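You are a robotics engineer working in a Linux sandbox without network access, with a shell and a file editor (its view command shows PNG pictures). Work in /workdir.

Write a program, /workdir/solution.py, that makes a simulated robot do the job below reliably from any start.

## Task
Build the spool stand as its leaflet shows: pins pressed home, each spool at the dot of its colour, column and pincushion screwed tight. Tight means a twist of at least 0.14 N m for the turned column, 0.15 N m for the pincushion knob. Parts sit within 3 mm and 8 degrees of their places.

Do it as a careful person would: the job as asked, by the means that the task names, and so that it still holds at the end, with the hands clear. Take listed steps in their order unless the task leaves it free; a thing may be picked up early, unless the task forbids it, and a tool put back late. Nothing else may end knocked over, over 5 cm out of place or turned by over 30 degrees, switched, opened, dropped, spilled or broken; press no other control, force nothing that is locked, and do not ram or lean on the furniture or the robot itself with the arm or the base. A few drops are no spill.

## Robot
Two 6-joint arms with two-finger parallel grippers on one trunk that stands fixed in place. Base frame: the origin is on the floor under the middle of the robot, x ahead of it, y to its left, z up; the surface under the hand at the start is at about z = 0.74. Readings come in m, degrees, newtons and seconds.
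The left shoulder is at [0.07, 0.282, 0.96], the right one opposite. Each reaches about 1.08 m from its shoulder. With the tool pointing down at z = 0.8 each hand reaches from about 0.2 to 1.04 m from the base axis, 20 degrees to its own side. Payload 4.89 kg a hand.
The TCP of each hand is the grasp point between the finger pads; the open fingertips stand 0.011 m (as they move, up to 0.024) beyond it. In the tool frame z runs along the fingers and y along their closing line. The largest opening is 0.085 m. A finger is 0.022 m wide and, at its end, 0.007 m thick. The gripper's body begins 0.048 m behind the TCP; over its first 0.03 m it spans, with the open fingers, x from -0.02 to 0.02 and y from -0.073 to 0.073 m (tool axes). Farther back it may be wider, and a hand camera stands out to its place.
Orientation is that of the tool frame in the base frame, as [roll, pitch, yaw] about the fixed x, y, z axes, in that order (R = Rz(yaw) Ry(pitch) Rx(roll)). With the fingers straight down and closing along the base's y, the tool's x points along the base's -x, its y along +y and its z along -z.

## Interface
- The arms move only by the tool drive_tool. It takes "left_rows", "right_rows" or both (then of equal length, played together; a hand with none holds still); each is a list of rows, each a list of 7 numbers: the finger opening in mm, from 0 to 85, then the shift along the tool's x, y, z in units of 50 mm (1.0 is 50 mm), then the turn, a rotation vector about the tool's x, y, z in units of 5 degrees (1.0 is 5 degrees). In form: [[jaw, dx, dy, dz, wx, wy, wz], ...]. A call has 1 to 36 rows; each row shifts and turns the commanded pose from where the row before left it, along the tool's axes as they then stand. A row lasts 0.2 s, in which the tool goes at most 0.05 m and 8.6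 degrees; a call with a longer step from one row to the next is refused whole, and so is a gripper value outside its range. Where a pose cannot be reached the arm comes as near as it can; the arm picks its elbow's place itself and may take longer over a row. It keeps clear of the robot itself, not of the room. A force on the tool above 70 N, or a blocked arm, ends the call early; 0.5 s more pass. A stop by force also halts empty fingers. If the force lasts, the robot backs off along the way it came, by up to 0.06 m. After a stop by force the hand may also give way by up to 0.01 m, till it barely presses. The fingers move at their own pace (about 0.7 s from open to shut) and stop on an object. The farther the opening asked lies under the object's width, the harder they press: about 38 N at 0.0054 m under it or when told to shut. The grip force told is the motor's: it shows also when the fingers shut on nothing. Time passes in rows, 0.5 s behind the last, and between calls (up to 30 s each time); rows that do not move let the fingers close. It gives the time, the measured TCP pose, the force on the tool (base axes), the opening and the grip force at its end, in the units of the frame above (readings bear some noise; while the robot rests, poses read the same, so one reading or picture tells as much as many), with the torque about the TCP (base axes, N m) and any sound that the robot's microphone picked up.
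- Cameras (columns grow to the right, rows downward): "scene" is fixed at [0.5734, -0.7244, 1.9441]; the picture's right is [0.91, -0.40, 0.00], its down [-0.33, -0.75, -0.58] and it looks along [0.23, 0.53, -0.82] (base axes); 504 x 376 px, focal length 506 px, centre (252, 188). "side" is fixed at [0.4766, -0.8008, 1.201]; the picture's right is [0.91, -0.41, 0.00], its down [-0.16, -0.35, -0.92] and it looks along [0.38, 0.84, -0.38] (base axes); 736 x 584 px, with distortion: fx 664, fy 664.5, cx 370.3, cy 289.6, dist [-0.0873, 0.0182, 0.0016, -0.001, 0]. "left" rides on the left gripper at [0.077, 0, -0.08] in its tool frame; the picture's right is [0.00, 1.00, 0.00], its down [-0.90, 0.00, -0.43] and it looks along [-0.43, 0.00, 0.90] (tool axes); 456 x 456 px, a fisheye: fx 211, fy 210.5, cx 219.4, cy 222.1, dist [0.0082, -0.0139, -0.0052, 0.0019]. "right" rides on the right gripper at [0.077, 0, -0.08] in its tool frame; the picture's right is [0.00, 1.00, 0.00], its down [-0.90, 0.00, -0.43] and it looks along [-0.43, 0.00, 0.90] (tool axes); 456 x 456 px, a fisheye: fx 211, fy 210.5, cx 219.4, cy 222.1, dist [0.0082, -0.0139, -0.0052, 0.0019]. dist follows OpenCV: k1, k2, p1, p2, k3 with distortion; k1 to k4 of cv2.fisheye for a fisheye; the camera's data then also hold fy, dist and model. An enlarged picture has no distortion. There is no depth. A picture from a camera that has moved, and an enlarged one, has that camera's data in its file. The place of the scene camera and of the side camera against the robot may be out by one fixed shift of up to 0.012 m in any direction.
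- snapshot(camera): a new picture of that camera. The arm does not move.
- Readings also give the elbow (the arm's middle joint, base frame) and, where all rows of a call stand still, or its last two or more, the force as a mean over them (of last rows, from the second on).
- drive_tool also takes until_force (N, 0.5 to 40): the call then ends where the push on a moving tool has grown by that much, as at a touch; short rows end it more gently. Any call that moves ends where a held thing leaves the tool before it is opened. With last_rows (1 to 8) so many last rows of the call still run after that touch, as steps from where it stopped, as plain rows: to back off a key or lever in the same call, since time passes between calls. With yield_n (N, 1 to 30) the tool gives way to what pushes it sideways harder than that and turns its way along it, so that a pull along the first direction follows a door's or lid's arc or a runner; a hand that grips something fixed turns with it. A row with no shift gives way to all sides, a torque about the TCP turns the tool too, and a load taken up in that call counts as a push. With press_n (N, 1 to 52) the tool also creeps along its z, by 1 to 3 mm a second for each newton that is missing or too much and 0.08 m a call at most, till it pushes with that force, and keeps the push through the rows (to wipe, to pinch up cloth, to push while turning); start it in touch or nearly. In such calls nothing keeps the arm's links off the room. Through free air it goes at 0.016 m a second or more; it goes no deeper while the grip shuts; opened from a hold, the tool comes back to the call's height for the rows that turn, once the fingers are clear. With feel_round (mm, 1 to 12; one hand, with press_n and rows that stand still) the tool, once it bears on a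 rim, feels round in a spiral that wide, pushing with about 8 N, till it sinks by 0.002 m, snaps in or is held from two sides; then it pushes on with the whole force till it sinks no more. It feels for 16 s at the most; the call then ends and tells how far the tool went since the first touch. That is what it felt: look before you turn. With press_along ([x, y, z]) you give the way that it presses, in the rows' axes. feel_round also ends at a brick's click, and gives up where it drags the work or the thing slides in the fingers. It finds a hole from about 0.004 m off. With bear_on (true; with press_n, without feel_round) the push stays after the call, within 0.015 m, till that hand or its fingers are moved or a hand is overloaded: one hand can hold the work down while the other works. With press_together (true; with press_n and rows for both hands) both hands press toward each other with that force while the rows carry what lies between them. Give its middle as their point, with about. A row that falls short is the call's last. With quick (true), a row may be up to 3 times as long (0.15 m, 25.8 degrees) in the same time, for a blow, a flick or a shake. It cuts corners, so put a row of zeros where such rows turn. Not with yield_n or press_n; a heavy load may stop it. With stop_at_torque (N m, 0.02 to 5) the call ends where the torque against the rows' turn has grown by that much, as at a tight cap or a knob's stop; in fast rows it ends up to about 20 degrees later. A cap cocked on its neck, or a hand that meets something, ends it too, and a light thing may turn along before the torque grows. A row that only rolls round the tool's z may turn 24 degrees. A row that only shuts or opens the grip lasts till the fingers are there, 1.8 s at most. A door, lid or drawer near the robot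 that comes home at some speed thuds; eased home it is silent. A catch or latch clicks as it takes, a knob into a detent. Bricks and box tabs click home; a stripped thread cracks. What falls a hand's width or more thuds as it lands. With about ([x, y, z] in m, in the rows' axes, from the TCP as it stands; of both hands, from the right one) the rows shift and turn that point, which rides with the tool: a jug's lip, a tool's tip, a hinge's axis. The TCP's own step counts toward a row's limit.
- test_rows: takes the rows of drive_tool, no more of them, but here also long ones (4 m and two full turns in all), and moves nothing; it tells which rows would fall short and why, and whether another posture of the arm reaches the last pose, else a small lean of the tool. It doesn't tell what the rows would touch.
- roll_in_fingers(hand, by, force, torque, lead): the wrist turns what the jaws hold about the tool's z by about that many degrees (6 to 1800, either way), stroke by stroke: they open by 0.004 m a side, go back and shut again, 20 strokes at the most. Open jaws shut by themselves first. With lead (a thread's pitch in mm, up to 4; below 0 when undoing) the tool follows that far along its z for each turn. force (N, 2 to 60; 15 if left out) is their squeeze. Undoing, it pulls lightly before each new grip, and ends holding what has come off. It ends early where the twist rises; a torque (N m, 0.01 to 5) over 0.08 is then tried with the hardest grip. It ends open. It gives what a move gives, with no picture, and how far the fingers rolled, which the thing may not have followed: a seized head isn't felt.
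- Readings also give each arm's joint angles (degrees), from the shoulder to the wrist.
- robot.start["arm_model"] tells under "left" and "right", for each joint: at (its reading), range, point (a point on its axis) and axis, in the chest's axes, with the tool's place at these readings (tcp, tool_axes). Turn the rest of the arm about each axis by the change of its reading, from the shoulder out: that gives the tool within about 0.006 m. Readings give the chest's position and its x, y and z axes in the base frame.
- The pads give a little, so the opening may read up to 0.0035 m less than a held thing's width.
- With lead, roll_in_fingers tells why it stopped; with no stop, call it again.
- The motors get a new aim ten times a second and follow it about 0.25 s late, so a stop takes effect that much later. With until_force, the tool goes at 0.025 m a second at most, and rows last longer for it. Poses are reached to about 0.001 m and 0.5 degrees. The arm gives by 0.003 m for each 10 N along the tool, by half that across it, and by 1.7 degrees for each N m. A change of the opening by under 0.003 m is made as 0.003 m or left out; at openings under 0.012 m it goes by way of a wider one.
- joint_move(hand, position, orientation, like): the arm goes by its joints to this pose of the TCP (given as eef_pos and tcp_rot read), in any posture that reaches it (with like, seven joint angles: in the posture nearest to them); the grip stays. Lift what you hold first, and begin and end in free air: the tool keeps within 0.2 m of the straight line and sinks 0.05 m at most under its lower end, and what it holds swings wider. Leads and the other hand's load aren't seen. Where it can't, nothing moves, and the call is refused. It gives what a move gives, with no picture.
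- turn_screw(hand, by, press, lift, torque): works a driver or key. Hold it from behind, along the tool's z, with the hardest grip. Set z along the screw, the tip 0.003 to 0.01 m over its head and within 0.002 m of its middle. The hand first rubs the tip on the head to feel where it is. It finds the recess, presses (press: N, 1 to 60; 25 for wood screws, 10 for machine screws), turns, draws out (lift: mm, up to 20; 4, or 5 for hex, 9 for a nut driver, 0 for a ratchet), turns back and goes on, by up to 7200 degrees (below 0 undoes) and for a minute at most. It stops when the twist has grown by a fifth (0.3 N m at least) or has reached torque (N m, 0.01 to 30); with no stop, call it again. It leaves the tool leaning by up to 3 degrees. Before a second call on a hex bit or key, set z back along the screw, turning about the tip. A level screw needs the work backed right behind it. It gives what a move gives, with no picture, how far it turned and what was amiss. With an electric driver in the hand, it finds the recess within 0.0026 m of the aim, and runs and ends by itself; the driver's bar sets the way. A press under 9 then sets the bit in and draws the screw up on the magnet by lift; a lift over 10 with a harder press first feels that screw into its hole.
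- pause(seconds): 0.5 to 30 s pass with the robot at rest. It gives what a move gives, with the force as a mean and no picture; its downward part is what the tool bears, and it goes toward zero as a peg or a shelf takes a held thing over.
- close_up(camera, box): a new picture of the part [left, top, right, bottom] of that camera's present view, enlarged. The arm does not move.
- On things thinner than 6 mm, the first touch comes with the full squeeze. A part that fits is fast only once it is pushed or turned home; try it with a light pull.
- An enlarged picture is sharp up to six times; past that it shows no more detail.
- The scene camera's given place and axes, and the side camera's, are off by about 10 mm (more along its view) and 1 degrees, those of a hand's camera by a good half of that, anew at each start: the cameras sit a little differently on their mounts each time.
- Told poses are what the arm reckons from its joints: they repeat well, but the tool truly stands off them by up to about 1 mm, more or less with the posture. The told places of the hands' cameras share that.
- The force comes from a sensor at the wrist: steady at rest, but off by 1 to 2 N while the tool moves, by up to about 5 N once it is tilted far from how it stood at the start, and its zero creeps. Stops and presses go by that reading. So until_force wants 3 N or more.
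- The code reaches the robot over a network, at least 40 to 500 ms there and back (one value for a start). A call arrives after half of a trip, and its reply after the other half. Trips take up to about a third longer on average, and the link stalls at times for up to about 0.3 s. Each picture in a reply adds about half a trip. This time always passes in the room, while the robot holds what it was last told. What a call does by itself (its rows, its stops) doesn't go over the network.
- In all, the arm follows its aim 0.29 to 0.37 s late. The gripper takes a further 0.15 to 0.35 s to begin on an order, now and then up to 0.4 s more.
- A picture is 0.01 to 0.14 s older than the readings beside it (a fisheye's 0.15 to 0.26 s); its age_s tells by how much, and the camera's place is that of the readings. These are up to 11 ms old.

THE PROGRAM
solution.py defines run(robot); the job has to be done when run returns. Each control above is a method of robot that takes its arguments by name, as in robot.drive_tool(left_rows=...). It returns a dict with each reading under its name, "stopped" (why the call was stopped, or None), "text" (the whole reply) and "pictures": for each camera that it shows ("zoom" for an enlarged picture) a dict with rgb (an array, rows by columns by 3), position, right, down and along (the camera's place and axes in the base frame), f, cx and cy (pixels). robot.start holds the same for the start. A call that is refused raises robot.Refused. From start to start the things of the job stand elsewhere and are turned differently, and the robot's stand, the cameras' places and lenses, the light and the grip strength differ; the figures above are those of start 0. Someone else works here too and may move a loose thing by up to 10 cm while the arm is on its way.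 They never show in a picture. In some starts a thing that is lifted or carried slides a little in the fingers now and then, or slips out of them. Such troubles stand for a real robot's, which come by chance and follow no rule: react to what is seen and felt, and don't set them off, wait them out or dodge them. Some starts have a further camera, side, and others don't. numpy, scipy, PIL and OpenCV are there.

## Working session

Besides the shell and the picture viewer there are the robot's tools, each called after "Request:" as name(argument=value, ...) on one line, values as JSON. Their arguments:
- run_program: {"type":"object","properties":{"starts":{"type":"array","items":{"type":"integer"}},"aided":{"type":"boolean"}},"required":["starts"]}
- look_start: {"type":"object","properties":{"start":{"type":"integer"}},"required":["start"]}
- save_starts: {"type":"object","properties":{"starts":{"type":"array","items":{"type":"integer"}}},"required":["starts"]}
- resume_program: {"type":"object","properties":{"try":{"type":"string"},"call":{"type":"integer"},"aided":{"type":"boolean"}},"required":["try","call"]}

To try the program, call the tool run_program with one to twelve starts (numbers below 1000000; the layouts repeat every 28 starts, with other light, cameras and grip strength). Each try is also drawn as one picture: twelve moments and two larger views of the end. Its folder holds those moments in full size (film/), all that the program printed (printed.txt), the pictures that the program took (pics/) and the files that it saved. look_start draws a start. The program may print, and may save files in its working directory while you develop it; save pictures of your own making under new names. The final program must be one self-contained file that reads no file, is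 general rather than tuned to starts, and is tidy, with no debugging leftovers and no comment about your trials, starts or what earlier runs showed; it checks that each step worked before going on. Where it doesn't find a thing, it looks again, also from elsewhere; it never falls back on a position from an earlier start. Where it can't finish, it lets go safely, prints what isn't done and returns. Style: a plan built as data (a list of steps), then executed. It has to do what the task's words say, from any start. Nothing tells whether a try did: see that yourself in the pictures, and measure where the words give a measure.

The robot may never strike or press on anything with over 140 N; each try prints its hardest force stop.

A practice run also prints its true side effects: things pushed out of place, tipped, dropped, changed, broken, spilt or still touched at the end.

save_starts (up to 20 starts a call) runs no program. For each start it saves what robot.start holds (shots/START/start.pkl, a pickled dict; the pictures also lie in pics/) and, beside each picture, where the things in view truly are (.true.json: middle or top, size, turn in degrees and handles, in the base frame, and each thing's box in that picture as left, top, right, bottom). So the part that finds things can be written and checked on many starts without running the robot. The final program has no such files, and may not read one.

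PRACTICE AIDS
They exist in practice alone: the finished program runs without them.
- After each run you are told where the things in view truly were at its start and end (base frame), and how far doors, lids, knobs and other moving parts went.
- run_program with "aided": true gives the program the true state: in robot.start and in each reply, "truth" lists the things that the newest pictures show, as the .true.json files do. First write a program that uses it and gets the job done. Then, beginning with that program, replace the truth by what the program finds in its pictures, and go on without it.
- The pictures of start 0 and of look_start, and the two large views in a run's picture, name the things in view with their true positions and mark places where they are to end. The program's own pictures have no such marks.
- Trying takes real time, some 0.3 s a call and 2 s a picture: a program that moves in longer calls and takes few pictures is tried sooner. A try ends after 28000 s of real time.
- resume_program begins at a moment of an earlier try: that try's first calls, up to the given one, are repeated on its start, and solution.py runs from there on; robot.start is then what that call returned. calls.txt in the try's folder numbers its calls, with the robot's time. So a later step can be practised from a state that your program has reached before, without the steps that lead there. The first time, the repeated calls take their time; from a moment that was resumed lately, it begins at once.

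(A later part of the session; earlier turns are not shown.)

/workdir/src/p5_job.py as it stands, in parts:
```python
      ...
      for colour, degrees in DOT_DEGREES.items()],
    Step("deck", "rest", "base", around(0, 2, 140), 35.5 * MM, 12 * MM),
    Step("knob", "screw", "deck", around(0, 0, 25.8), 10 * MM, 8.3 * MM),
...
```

```bash
cd /workdir && sed -i 's/around(0, 2, 140)/around(0, 3, 140)/' src/p5_job.py; for r in 525 529; do a=$(grep -m1 "STEP pin 1" runs/017_start$r/log.txt | sed -E 's/\[([0-9]+).*/\1/'); W=150 ./lg 017_start$r $((a-24)) $((a-4)); echo; done; grep -h "gap 4[67]" runs/017_start525/log.txt | tail -1;  grep -h "gap 4[67]" runs/017_start528/log.txt | tail -1
```

```text
[150 403s] l n3 [738.8 -2.3 884.2] roll 159.9 F [0.4 0.4 0.3] Tz 0.0 gap 45.9 
[151 405s] l n1 [739. -1.6 884.7] roll 159.9 F [1.3 1.9 0.2] Tz -0.01 gap 31.4 
[152 415s] l n36 {press_n: 10.35, stop_at_torque: 0.08} [739.6 -1.7 882.8] roll -112.0 F [-2.4 4.4 10.4] Tz 0.01 gap 31.1 
[153 416s] l n5 {press_n: 10.35, stop_at_torque: 0.08} [739.5 -2.1 882.7] roll -127.1 F [0.1 0. 0.5] Tz -0.19 gap 31.1 STOP4 torque
[153 416s] left -3.8
[154 418s] l n1 [739.5 -2.1 882.7] roll -126.9 F [ 0.1 0.1 -0.1] Tz 0.0 gap 45.9 
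[155 418s] fit base share 0.99 moved [-0.1 -0.7 -0. ] turned [0. 0. 1.8] at [739. -2.3 752. ] truth-est [-0. 0.3 -0.5] yaw -83.0 est -172.4
[157 424s] l n3 [739.5 -2. 882.4] roll 160.3 F [-0. -0.3 0.2] Tz -0.01 gap 45.9 
[158 426s] l n1 [739.5 -2. 882.5] roll 160.3 F [ 0. -0.4 0.4] Tz 0.0 gap 31.4 
[159 428s] l n8 {press_n: 8.19} [739.6 -2.1 882.4] roll 157.7 F [-1.6 1.3 7.6] Tz 0.17 gap 31.4 
[160 430s] l n8 {press_n: 8.19} [739.6 -2.1 882.4] roll 154.8 F [-1.1 0.5 8.3] Tz 0.17 gap 31.4 
[161 433s] l n8 {press_n: 8.19} [739.6 -2.1 882.3] roll 151.8 F [-1.4 0.9 8.1] Tz 0.19 gap 31.4 
[162 435s] l n8 {press_n: 8.19} [739.7 -2.2 882.1] roll 148.7 F [-1. 0.8 8.6] Tz 0.18 gap 31.4 
[163 437s] l n8 {press_n: 8.19} [739.9 -2.7 881.6] roll 145.6 F [-0.1 0.3 7.8] Tz 0.19 gap 31.4 
[164 440s] l n8 {press_n: 8.19} [739.9 -2.7 881.2] roll 142.5 F [-1.1 -0.7 8.3] Tz 0.13 gap 31.4 
[165 442s] l n8 {press_n: 8.19} [740. -2.5 881. ] roll 139.5 F [ 0.1 -0.7 7.8] Tz 0.11 gap 31.1 
[166 444s] l n8 {press_n: 8.19} [740. -2.6 880.6] roll 136.5 F [-0.5 -0.5 8.5] Tz 0.18 gap 30.7 
[167 447s] l n8 {press_n: 8.19} [739.8 -2.7 880.3] roll 133.7 F [-0.4 -1.9 8.1] Tz 0.19 gap 31.1 
[167 447s] left -6.0
[167 447s] release column at [739. -2.3 764. ]
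[168 448s] l n3 [739.8 -2.7 880.4] roll 133.6 F [ 0.3 -0.7 2.5] Tz 0.23 gap 31.1 
[169 450s] l n3 [739.5 -2.4 880.4] roll 133.3 F [ 0.3 -1.7 0.7] Tz 0.06 gap 31.1 

[126 342s] l n1 [737.2 -6.9 884.2] roll 160.4 F [0.7 0.4 0.2] Tz 0.02 gap 31.7 
[127 353s] l n36 {press_n: 10.04, stop_at_torque: 0.08} [737.6 -6.5 882.1] roll -112.0 F [-0.8 2.6 9.9] Tz 0.05 gap 31.4 
[128 354s] l n6 {press_n: 10.04, stop_at_torque: 0.08} [737.5 -6.7 882. ] roll -128.0 F [0.4 1.2 0.5] Tz -0.15 gap 31.4 STOP4 torque
[128 354s] left -4.3
[129 356s] l n1 [737.6 -6.7 882. ] roll -128.0 F [0. 0.1 0.2] Tz -0.01 gap 45.9 
[130 356s] fit base share 0.85 moved [-0. -0.4 -0.1] turned [0. 0. 0.1] at [736.8 -7.2 751.9] truth-est [ 0.2 1.2 -0.4] yaw 136.0 est 46.4
[132 362s] l n3 [736.8 -7.2 881.7] roll 160.2 F [-0.1 -0.1 -0.1] Tz 0.03 gap 45.9 
[133 363s] l n1 [737. -7.1 881.8] roll 160.2 F [0.1 0.1 0. ] Tz 0.02 gap 31.7 
[134 365s] l n8 {press_n: 7.87} [737.1 -7.1 881.7] roll 157.6 F [-1.2 1.2 7.9] Tz 0.17 gap 31.7 
[135 368s] l n8 {press_n: 7.87} [737.1 -7.2 881.7] roll 154.7 F [-1.3 1. 7.9] Tz 0.2 gap 31.7 
[136 370s] l n8 {press_n: 7.87} [737.1 -7.2 881.7] roll 151.7 F [-1.1 1.4 8. ] Tz 0.22 gap 31.7 
[137 372s] l n8 {press_n: 7.87} [737.1 -7.2 881.6] roll 149.0 F [-1.1 1.4 7.7] Tz 0.23 gap 31.7 
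[138 374s] l n8 {press_n: 7.87} [737.1 -7.2 881.6] roll 145.7 F [-1.6 1.3 7.7] Tz 0.28 gap 31.7 
[139 377s] l n8 {press_n: 7.87} [737.2 -7.3 881.5] roll 142.9 F [-1.5 1. 7.6] Tz 0.22 gap 31.7 
[140 379s] l n8 {press_n: 7.87} [737.3 -7.3 881.2] roll 139.6 F [-0.6 0. 7.8] Tz 0.17 gap 31.7 
[141 381s] l n8 {press_n: 7.87} [737.3 -7.4 880.8] roll 136.4 F [-0. -0.2 7.5] Tz 0.15 gap 31.7 
[142 384s] l n8 {press_n: 7.87} [737.3 -7.3 880.1] roll 133.4 F [-0.6 0.3 7.8] Tz 0.11 gap 31.4 
[143 386s] l n8 {press_n: 7.87} [737.4 -7.3 879.7] roll 130.5 F [-0.8 0.4 7.5] Tz 0.11 gap 31.4 
[144 388s] l n8 {press_n: 7.87} [737.2 -7. 879.1] roll 127.5 F [-0.7 0.5 8. ] Tz 0.22 gap 30.7 
[145 390s] l n8 {press_n: 7.87} [737.2 -7.2 878.9] roll 124.9 F [-1.5 0.9 7.8] Tz 0.3 gap 31.4 
[145 390s] left -7.2
[145 390s] release column at [736.8 -7.2 763.9]
[146 392s] l n3 [737.2 -7.2 879. ] roll 124.8 F [-0.3 0.4 0.7] Tz 0.28 gap 31.4 

[609 1348s]     l n3  [739.1  -4.3 920.4] roll 13.6 F [-0.9  0.6  3.5] Tz 0.03 gap 47.7 gf 23.0  
[623 1319s]     r n3  [718.7  -0.4 930.3] roll -26.4 F [0.8 0.7 0.9] Tz 0.03 gap 47.6 gf 38.7  
```

```bash
cd /workdir && ls && wc -l src/*.py && cat build.sh
```

```text
__pycache__
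all.py
ba0.py
build.sh
data.py
dev.py
exp.py
fit0.py
lg
lib0.py
meas.py
meas2.py
mk.py
mont.py
pics
rect.py
replay.py
runs
shot.py
shots
solution.py
src
src_v2
src_v3
src_v4
src_v5
start0
t_24.py
t_al.py
t_cal.py
t_close.py
t_col.py
t_col2.py
t_col3.py
t_colhead.py
t_colours.py
t_det.py
t_drag.py
t_dry.py
t_find.py
t_fing.py
t_hand.py
t_hand2.py
t_hov.py
t_hover.py
t_k.py
t_kin.py
t_knob.py
t_leaf.py
t_leaf2.py
t_left.py
t_lost.py
t_mc.py
t_mock.py
t_mount.py
t_p527.py
t_pano.py
t_pin.py
t_pin2.py
t_prof.py
t_rim.py
t_shape.py
t_shape_col.py
t_share.py
t_st.py
t_swing.py
t_swing2.py
t_th.py
t_th2.py
t_v3.py
t_v3b.py
t_wall.py
t_wide.py
t_x.py
tmp
truthlib.py
vis0.py
   142 src/devlog.py
   474 src/p1_geometry.py
   340 src/p2_vision.py
   211 src/p3_hand.py
   227 src/p4_bench.py
   583 src/p5_job.py
  1977 total
#!/bin/bash
# build.sh [final] | build.sh resume RUN CALL [last step] | build.sh drop N
cd /workdir
cat src/p1_geometry.py src/p2_vision.py src/p3_hand.py src/p4_bench.py src/p5_job.py > solution.py
[ "$1" = final ] || cat src/devlog.py >> solution.py
[ "$1" = resume ] && echo "_RESUME = ($3, '$(base64 -w0 runs/$2/s$(printf %04d $3).pkl)', ${4:-99})" >> solution.py
[ "$1" = drop ] && echo "_INJECT = $2" >> solution.py
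python -m py_compile solution.py && wc -l solution.py
```

```bash
cd /workdir && cat src/p1_geometry.py
```

```text
"""Builds the spool stand of the leaflet.

Every part is a solid model that is fitted to the edges in the hand cameras' pictures: on the
table before it is taken, in the fingers before it is put in, and in its place afterwards.
Lengths are in metres and angles in radians, except in the tables of shapes (mm) and where a
name says otherwise. A pose is a 4 x 4 matrix; a part's origin is the middle of its foot.
"""
import itertools
import math
from dataclasses import dataclass, replace

import cv2
import numpy as np
from scipy.optimize import least_squares
from scipy.spatial import cKDTree
from scipy.spatial.transform import Rotation

MM = 0.001
DEG = math.pi / 180
UP = np.array([0.0, 0.0, 1.0])
TABLE = 0.74


class Trouble(Exception):
    """An attempt did not work; it may be tried again after a fresh look."""


# ---------------------------------------------------------------- poses

def shift(x=0.0, y=0.0, z=0.0):
    pose = np.eye(4)
    pose[:3, 3] = x, y, z
    return pose


def turn(x=0.0, y=0.0, z=0.0):
    pose = np.eye(4)
    pose[:3, :3] = cv2.Rodrigues(np.array([x, y, z], float))[0]
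    return pose


def frame(axes, origin):
    pose = shift(*origin)
    pose[:3, :3] = axes
    return pose


def inverse(pose):
    return frame(pose[:3, :3].T, -pose[:3, :3].T @ pose[:3, 3])


def carry(pose, points):
    return np.asarray(points) @ pose[:3, :3].T + pose[:3, 3]


def rotation_between(a, b):
    """The rotation vector from pose a to pose b, in a's axes."""
    return Rotation.from_matrix(a[:3, :3].T @ b[:3, :3]).as_rotvec()


def distance(a, b):
    return float(np.linalg.norm(a[:3, 3] - b[:3, 3]))


def blend(a, b, share):
    pose = a @ turn(*(share * rotation_between(a, b)))
    pose[:3, 3] = a[:3, 3] + share * (b[:3, 3] - a[:3, 3])
    return pose


def raised(pose, height):
    return shift(z=height) @ pose


def swung(pose, axle, angles):
    """A pose as it is turned by each of the angles about the upright through another."""
    axis = shift(*axle[:3, 3])
    return [axis @ turn(z=angle) @ inverse(axis) @ pose for angle in angles]


def tipped(pose):
    """By how many degrees a thing's axis leans from upright."""
    return round(math.degrees(math.acos(np.clip(pose[2, 2], -1, 1))))


def askew(pose):
    """Whether a thing neither stands nor lies, but is propped up or rests on a curved face."""
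    return 3 < tipped(pose) % 90 < 87


def heading(vector):
    return math.atan2(vector[1], vector[0])


def wrapped(angle):
    return (angle + math.pi) % (2 * math.pi) - math.pi


def unit(vectors):
    return vectors / (np.linalg.norm(vectors, axis=-1, keepdims=True) + 1e-12)


def circle(count):
    angles = (np.arange(count) + 0.5) * 2 * math.pi / count
    return np.stack([np.cos(angles), np.sin(angles), 0 * angles], axis=1)


def hand_axes(azimuth, tilt):
    """Tool axes with the camera toward the azimuth; a tilt above zero raises the camera."""
    return turn(z=azimuth) @ turn(y=-tilt) @ turn(x=math.pi)


# ---------------------------------------------------------------- the arms

SHOULDER = np.array([0.06, 0.42, 0.96])
UPPER_ARM, FOREARM, WRIST_ASIDE, WRIST_AHEAD, WRIST_TO_TCP = 0.425, 0.392, 0.134, 0.100, 0.242


def shoulder(side):
    return SHOULDER * [1, side, 1]


def arm_plane(pan):
    return np.array([math.cos(pan), math.sin(pan), 0.0]), np.array([-math.sin(pan), math.cos(pan), 0.0])


def elbow_angles(out, up):
    """The upper arm's and the forearm's angles from upright that reach so far out and up."""
    bend = math.acos(min(1.0, (out ** 2 + up ** 2 - UPPER_ARM ** 2 - FOREARM ** 2) / (2 * UPPER_ARM * FOREARM)))
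    upper = math.atan2(out, up) - math.atan2(FOREARM * math.sin(bend), UPPER_ARM + FOREARM * math.cos(bend))
    return upper, upper + bend


def arm_span(joints):
    """How far out and up the upper arm and the forearm reach together."""
    return [UPPER_ARM, FOREARM] @ np.column_stack([np.sin(joints[1:3]), np.cos(joints[1:3])])


def posture(side, tool):
    """The joints for a pose: pan, upper arm, forearm and wrist link from upright, sideways lean and roll."""
    x, y, z = tool[:3, :3].T
    wrist = tool[:3, 3] - WRIST_TO_TCP * z - shoulder(side)
    pan = heading(wrist) + side * math.asin(min(1.0, WRIST_ASIDE / math.hypot(wrist[0], wrist[1])))
    ahead, across = arm_plane(pan)
    pitch = math.atan2(z @ ahead, -z[2])
    link = ahead * math.cos(pitch) + UP * math.sin(pitch)
    knuckle = wrist - WRIST_AHEAD * link
    return np.array([pan, *elbow_angles(knuckle @ ahead, knuckle[2]), pitch,
                     math.asin(np.clip(z @ across, -1, 1)), math.atan2(y @ -link, x @ -link)])


def joints_for(side, tool, spare=5 * MM):
    """The posture for a pose, or None where the arm has not so much reach to spare."""
    joints = posture(side, tool)
    fore, pitch, lean, roll = joints[2:] / DEG
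    span = arm_span(joints)
    fits = (span[0] > 0.12 and 0.3 < np.linalg.norm(span) < UPPER_ARM + FOREARM - spare - 0.01 * MM
            and abs(lean) < 62 and abs(pitch) < 80 and abs(roll) < 176 - spare / MM and fore + pitch > 40)
    return joints if fits else None


def lifted(joints, height):
    """The posture with the tool so much higher; at full stretch the tool also comes nearer."""
    span = arm_span(joints)
    longest, up = max(np.linalg.norm(span), UPPER_ARM + FOREARM - 5 * MM), span[1] + height
    out = min(span[0], math.sqrt(max(longest ** 2 - up ** 2, 0.0)))
    return np.array([joints[0], *elbow_angles(out, up), *joints[3:]])


def arm_at(side, joints):
    """The tool's pose, and the arm's links as (start, end, radius)."""
    pan, upper, fore, pitch, lean, roll = joints
    ahead, across = arm_plane(pan)
    inward = -side * across
    elbow = shoulder(side) + UPPER_ARM * (ahead * math.sin(upper) + UP * math.cos(upper))
    knuckle = elbow + FOREARM * (ahead * math.sin(fore) + UP * math.cos(fore))
    link = ahead * math.cos(pitch) + UP * math.sin(pitch)
    wrist = knuckle + WRIST_ASIDE * inward + WRIST_AHEAD * link
    z = math.cos(lean) * (ahead * math.sin(pitch) - UP * math.cos(pitch)) + math.sin(lean) * across
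    axes = np.column_stack([-link, np.cross(link, z), z])
    tool = frame(axes, wrist + WRIST_TO_TCP * z) @ turn(z=-roll)
    links = [(shoulder(side) + 0.138 * inward, elbow + 0.138 * inward, 0.07),
             (elbow, knuckle, 0.055),
             (knuckle - 0.02 * inward, knuckle + WRIST_ASIDE * inward, 0.05),
             (wrist - (WRIST_AHEAD + 0.02) * link, wrist, 0.05),
             (wrist - 0.02 * z, wrist + 0.085 * z, 0.047)]
    return tool, links


# ---------------------------------------------------------------- the gripper

PAD_HALF_WIDTH = 11 * MM
WIDEST = 85 * MM


def fingertip(gap):
    """How far the fingertips stand beyond the TCP at this opening."""
    return 24.2 * MM - 57.15 * MM + math.sqrt((57.15 * MM) ** 2 - (gap / 2 - 5.3 * MM) ** 2)


def gripper_boxes(gap):
    """The gripper as boxes in the tool frame: (box, low or high corner, xyz)."""
    y, tip = gap / 2 / MM, fingertip(gap) / MM
    finger = [((-11, y, tip - 38), (11, y + 7, tip)),
              ((-8, y + 7, tip - 40), (8, y + 13, tip - 6)),
              ((-20, y, -50), (20, y + 22, tip - 38)),
              ((-15, y + 20, -50), (15, y + 31, tip - 44))]
    other = [((a[0], -b[1], a[2]), (b[0], -a[1], b[2])) for a, b in finger]
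    wide = max(58, y + 31)
    body = [((-20, -wide, -100), (20, wide, -48)),
            ((-37, -37, -160), (37, 37, -99)),
            ((-55, -18, -126), (-20, 18, -83)),
            ((30, -8, -130), (72, 8, -98)),
            ((64, -15, -118), (102, 15, -78))]
    return np.array(finger + other + body) * MM


# ---------------------------------------------------------------- solids

class Turned:
    """A solid of revolution about z.

    outline holds (z, radius, colour from there up); rings are the circles (z, radius) that
    show as edges; bore holds (z, radius) of a hole; face is the colour of the top.
    """

    def __init__(self, outline, rings, bore=((0, 0),), face=None, place=np.eye(4)):
        self.z, self.r = np.array([row[:2] for row in outline], float).T * MM
        self.colours = [row[2] if len(row) > 2 else None for row in outline]
        facets = np.vstack([[0, -1], np.column_stack([np.diff(self.z), -np.diff(self.r)]), [0, 1]])
        self.creases = [(z * MM, r * MM, None) for z, r in rings] + [
            (z, r, facets[k:k + 2]) for k, (z, r) in enumerate(zip(self.z, self.r))
            if all(math.dist(ring, (z / MM, r / MM)) > 0.6 for ring in rings)]
        self.bore = np.array(bore, float).T * MM
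        self.face, self.place = face, place
        self.middle = np.array([0, 0, (self.z[0] + self.z[-1]) / 2])
        self.radius = math.hypot(self.r.max(), (self.z[-1] - self.z[0]) / 2)

    def holds(self, points, skin=0.25 * MM):
        r, z = np.hypot(points[..., 0], points[..., 1]), points[..., 2]
        hole = np.interp(z, *self.bore)
        return ((z > self.z[0] + skin) & (z < self.z[-1] - skin)
                & (r < np.interp(z, self.z, self.r) - skin) & ((r > hole + skin) | (hole == 0)))

    def edges(self, eye):
        """Points on the rings and on the silhouette as seen from the eye, with their tangents."""
        points, tangents = [np.zeros((0, 3))], [np.zeros((0, 3))]
        for z, r, facets in self.creases:
            spokes = circle(int(np.clip(r / MM * 4, 16, 80)))
            if facets is not None:
                facing = np.column_stack([spokes @ eye - r, np.full(len(spokes), eye[2] - z)]) @ facets.T
                spokes = spokes[facing[:, 0] * facing[:, 1] < 0]
            points.append(spokes * r + UP * z)
            tangents.append(np.cross(UP, spokes))
        for z0, z1, r0, r1 in zip(self.z, self.z[1:], self.r, self.r[1:]):
            if z1 - z0 < 0.5 * MM:
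                continue
            count = int(np.clip((z1 - z0) / (0.8 * MM), 1, 30))
            z = z0 + (np.arange(count) + 0.5) / count * (z1 - z0)
            r, slope = np.interp(z, self.z, self.r), (r1 - r0) / (z1 - z0)
            grazing = (r + slope * (eye[2] - z)) / max(math.hypot(eye[0], eye[1]), 1e-6)
            z, r, grazing = (a[np.abs(grazing) < 1] for a in (z, r, grazing))
            for sign in (1, -1):
                angle = heading(eye) + sign * np.arccos(grazing)
                spokes = np.stack([np.cos(angle), np.sin(angle), 0 * angle], axis=1)
                points.append(spokes * r[:, None] + UP * z[:, None])
                tangents.append(unit(np.cross(spokes - UP * slope, eye - points[-1])))
        return np.concatenate(points), np.concatenate(tangents)

    def surface(self, step):
        """Patches of the surface as (points, normals, colour)."""
        profile = list(zip(self.z, self.r)) + [(self.z[-1], self.bore[1, -1])]
        for (z0, r0), (z1, r1), colour in zip(profile, profile[1:], self.colours[:-1] + [self.face]):
            length = math.hypot(z1 - z0, r1 - r0)
            count = max(1, round(length / step))
            for share in (np.arange(count) + 0.5) / count if length > 0 else ():
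                r = r0 + share * (r1 - r0)
                spokes = circle(max(8, int(2 * math.pi * r / step)))
                yield (spokes * r + UP * (z0 + share * (z1 - z0)),
                       (spokes * (z1 - z0) + UP * (r0 - r1)) / length, colour)

    def corners(self, step):
        return np.concatenate([circle(max(8, int(2 * math.pi * r / step))) * r + UP * z
                               for z, r in zip(self.z, self.r)])


class Block:
    """A box between two corners, in the frame place."""

    def __init__(self, low, high, colour=None, place=np.eye(4)):
        self.low, self.high = np.array(low) * MM, np.array(high) * MM
        self.colour, self.place = colour, place
        self.middle = (self.low + self.high) / 2
        self.radius = np.linalg.norm(self.high - self.low) / 2

    def holds(self, points, skin=0.25 * MM):
        return ((points > self.low + skin) & (points < self.high - skin)).all(axis=-1)

    def lattice(self, step, flat):
        """Points all over the box, with each axis in flat held at its two ends."""
        ticks = [np.array([a, b]) if axis in flat else
                 a + (b - a) * (np.arange(n := max(1, round((b - a) / step))) + 0.5) / n
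                 for axis, (a, b) in enumerate(zip(self.low, self.high))]
        return np.stack(np.meshgrid(*ticks), axis=-1).reshape(-1, 3)

    def edges(self, eye):
        lines = [self.lattice(self.radius / 25, {0, 1, 2} - {axis}) for axis in range(3)]
        return np.concatenate(lines), np.repeat(np.eye(3), [len(line) for line in lines], axis=0)

    def surface(self, step):
        for axis in range(3):
            points = self.lattice(step, {axis})
            yield points, np.sign(points - self.middle) * np.eye(3)[axis], self.colour

    def corners(self, step):
        return np.concatenate([self.lattice(step, {0, 1, 2} - {axis}) for axis in range(3)])


class Shape:
    """The solids of one kind of thing.

    leans are the angles (degrees from upright) at which it may rest, each looked for in the headings.
    A keyed shape is round but for its marks; bulk is a solid that counts for collisions but is not
    looked at. Turned end for end about the height waist, a shape looks much the same, but for the
    tip that stands out of its trunk.
    """

    def __init__(self, solids, leans=(0,), headings=(0,), keyed=False, bulk=(), waist=None):
        self.solids, self.keyed, self.bulk, self.waist = solids, keyed, solids + list(bulk), waist
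        self.middle = carry(solids[0].place, solids[0].middle)
        step = min(15 * MM, 4 * MM + max(solid.radius for solid in self.bulk) / 22)
        self.cloud = np.concatenate([carry(solid.place, points) for solid in self.bulk for points in
                                     [solid.corners(step)] + [patch[0] for patch in solid.surface(step)]])
        self.height = self.cloud[:, 2].max()
        self.radius = np.hypot(self.cloud[:, 0], self.cloud[:, 1]).max()
        self.extent = np.linalg.norm(self.cloud - self.middle, axis=1).max()
        self.grain = np.clip(self.extent / 28, 0.7 * MM, 3.5 * MM)
        shoulder_height = 2 * waist if waist else self.height / MM
        self.trunk = [Turned([(0, self.radius / MM), (shoulder_height, self.radius / MM)], [])]
        self.tip = np.outer(np.arange(shoulder_height + 5, self.height / MM - 14, 2), UP) * MM
        self.round = isinstance(solids[-1], Turned)
        self.rests = [[turn(z=degrees * DEG) @ self.rolled(shift(*-self.middle[:2]), 0, lean)
                       for degrees in ((0,) if self.round and lean % 180 == 0 else headings)] for lean in leans]
        patches = [(carry(solid.place, points), normals @ solid.place[:3, :3].T, colour)
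                   for solid in solids for points, normals, colour in solid.surface(solid.radius / 6) if colour]
        self.paint = {colour: tuple(np.concatenate([patch[k] for patch in patches if patch[2] == colour])
                                    for k in (0, 1))
                      for colour in dict.fromkeys(patch[2] for patch in patches)}

    def rolled(self, pose, x, y):
        """A pose tipped by so many degrees about the level axes, and resting on the same top."""
        pivot = shift(*carry(pose, self.middle))
        other = pivot @ turn(x * DEG, y * DEG) @ inverse(pivot) @ pose
        return raised(other, carry(pose, self.cloud)[:, 2].min() - carry(other, self.cloud)[:, 2].min())

    def variants(self, pose):
        """The poses whose outline is much like that of this one."""
        if askew(pose):
            return [self.rolled(pose, x, y) for x, y in itertools.product(range(-32, 33, 8), repeat=2)]
        return [pose @ turn(z=degrees * DEG) for degrees in range(0, 360, 5) if self.keyed]

    def freedom(self, pose):
        """How far a fit may shift and turn the shape where it rests in this pose."""
        if askew(pose):
            return np.array([5 * MM, 5 * MM, 1 * MM, 8 * DEG, 8 * DEG, 8 * DEG])
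        has_heading = self.keyed or not self.round or abs(pose[2, 2]) < 0.7
        return np.array([5 * MM, 5 * MM, 0.5 * MM, 0, 0, 5 * DEG * has_heading])

    def readings(self, pose):
        """A pose, and the one that may be mistaken for it."""
        if self.waist is None or abs(pose[2, 2]) > 0.7:
            return [pose]
        return [pose, pose @ shift(z=2 * self.waist * MM) @ turn(x=math.pi)]


def around(radius, degrees, height=0.0):
    return turn(z=degrees * DEG) @ shift(radius * MM, 0, height * MM)


def reel(colour, radius, core, flange, height, bore, face, leans):
    return Shape([Turned(
        [(0, radius), (flange, radius), (flange + 0.01, core, colour), (height - flange - 0.01, core),
         (height - flange, radius), (height, radius)],
        [(0, radius), (flange + 0.1, core), (height - flange, radius), (height, radius), (height, bore + 1),
         (height - 1, bore)],
        bore=[(0, bore + 1), (1, bore), (height - 1, bore), (height, bore + 1)], face=face)], leans, range(0, 360, 20))


# The x axis of the base points at its red dot, that of the deck at its thimble post.
DOT_DEGREES = {"red": 0, "yellow": 72, "green": 144, "blue": 216, "pink": 288}

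BASE = Shape(
    [Turned([(0, 83.3, "walnut"), (22.4, 83.3), (24, 82)], [(0.5, 83.3), (22.4, 83.3)], face="walnut"),
     Turned([(24, 3.95), (36, 3.95), (37, 3)], [(37, 3)])]
    + [Turned([(24, 5.25), (24.1, 5.25)], [(24.1, 5.25)], face=colour, place=around(75.9, degrees))
       for colour, degrees in DOT_DEGREES.items()], keyed=True)
COLUMN = Shape([Turned(
    [(0, 15.8, "cherry"), (16, 15.8), (20, 12.9, "cherry"), (104, 12.9), (108, 15.8, "cherry"), (115.5, 15.8),
     (115.51, 5.9, "cherry"), (139.5, 5.9), (140.5, 4.9), (140.51, 3.85), (151.2, 3.85), (152, 3)],
    [(0, 15.8), (115.5, 15.8), (139.5, 5.9), (140.52, 3.85), (152, 3)])], (0, 90), range(0, 360, 12), waist=57.75)
PIN = Shape([Turned([(0, 2), (1, 2.95, "brass"), (69, 2.95, "gold"), (70, 2)], [(1, 2.95), (0, 2), (69, 2.95), (70, 2)],
                    face="gold")], (0, 90), range(0, 180, 6))
DECK = Shape(
    [Turned([(0, 57.8), (5.8, 57.8), (7.8, 55.8, "maple"), (7.81, 15), (25.8, 15)],
            [(5.8, 57.8), (7.8, 55.8), (7.9, 15), (25.8, 15), (25.8, 6.3)], bore=[(0, 6.3)], face="maple"),
     Turned([(7.8, 6, "cherry"), (22, 6), (23.7, 4.5)], [(7.9, 6), (23.7, 4.5)], face="cherry", place=around(43, 0))]
    + [Turned([(7.8, 2.5), (20, 2.5), (22.8, 1.1)], [(7.9, 2.5), (22.8, 1.1)], place=around(43, degrees))
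       for degrees in (120, 240)], keyed=True)
KNOB = Shape([Turned(
    [(0, 4), (0.01, 16, "cherry"), (4.7, 23.85, "cherry"), (17.8, 23.85)]
    + [(17.81 + 19.7 * math.sin(a * DEG), 23.3 * math.cos(a * DEG), "crimson") for a in range(0, 90, 5)],
    [(0, 4.8), (4.7, 23.85), (17.8, 23.85)])], (0, 90, 120, 150, 180), range(0, 360, 20))
SPOOLS = {colour: reel(colour, 15.95, 14.65, 4.1, 49.6, 3.5, "white", (0, 90, 65)) for colour in DOT_DEGREES}
BOBBIN = reel("purple", 10.3, 9.55, 0.9, 11.5, 3.05, None, (0, 90))
THIMBLE = Shape([Turned([(0, 9.95), (3.5, 9.25, "steel"), (18.8, 8.4, "steel"), (22.3, 5.95)],
                        [(0, 9.95), (0, 7), (22.3, 5.95)], face="steel")], (0, 90, 180), range(0, 360, 20))
RACK = Shape([Block((-22, -105, 0), (22, 105, 26), "slate")], headings=range(0, 180, 9))
RACK_SLOTS = [shift(0, y * MM, 6 * MM) for y in (-80, -40, 0, 40, 80)]
LEANING = turn(y=30 * DEG)
LEAFLET = Shape(
    [Turned([(0, 34.5), (0.3, 34.5)], [(0.3, 34.5), (0.3, 23)], bore=[(0, 23)], face="walnut",
            place=LEANING @ shift(0, -136 * MM, 48 * MM) @ turn(y=-90 * DEG)),
     Block((0, -212.5, 0), (1, 212.5, 98), "white", LEANING)],
    headings=range(-30, 31, 4), bulk=[Block((0, -212.5, 98), (3, 212.5, 303), None, LEANING)])


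class Thing:
    """Something on the table, in a hand or in the stand.

    seat is its pose on its host, or in the room if it has none, and None till it has been seen.
    A thing that is fast is pressed or screwed home; one that is upset may lie on its side,
    most likely near where it was lost.
    """

    def __init__(self, name, shape):
        self.name, self.shape = name, shape
        self.host, self.seat, self.fast, self.upset = None, None, False, False
        self.lost_at = np.array([0.75, 0.0, TABLE])

    @property
    def pose(self):
        if self.host is None:
            return self.seat
        return None if self.host.pose is None else self.host.pose @ self.seat

    @property
    def middle(self):
        return carry(self.pose, self.shape.middle)

    @property
    def loose(self):
        return self.host is None or isinstance(self.host, Thing) and self.host.shape is RACK

    @property
    def rests(self):
        """The ways in which it may rest on a flat top."""
        return self.shape.rests[self.shape is PIN:] if self.upset else self.shape.rests[:1]

    def put(self, pose, host=None):
        self.host, self.seat = host, pose if host is None else inverse(host.pose) @ pose

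    def centre_host(self):
        """Draws the host, on whose axle the thing sits, in under it."""
        pose, host = self.pose, self.host
        host.put(shift(*(pose - host.pose)[:2, 3]) @ host.pose)
        self.put(pose, host)

    def lose(self):
        if self.pose is not None:
            self.lost_at = self.middle
        self.host, self.seat, self.fast, self.upset = None, None, False, True

    def rides_on(self, other):
        return self.host is other or isinstance(self.host, Thing) and self.host.rides_on(other)
```

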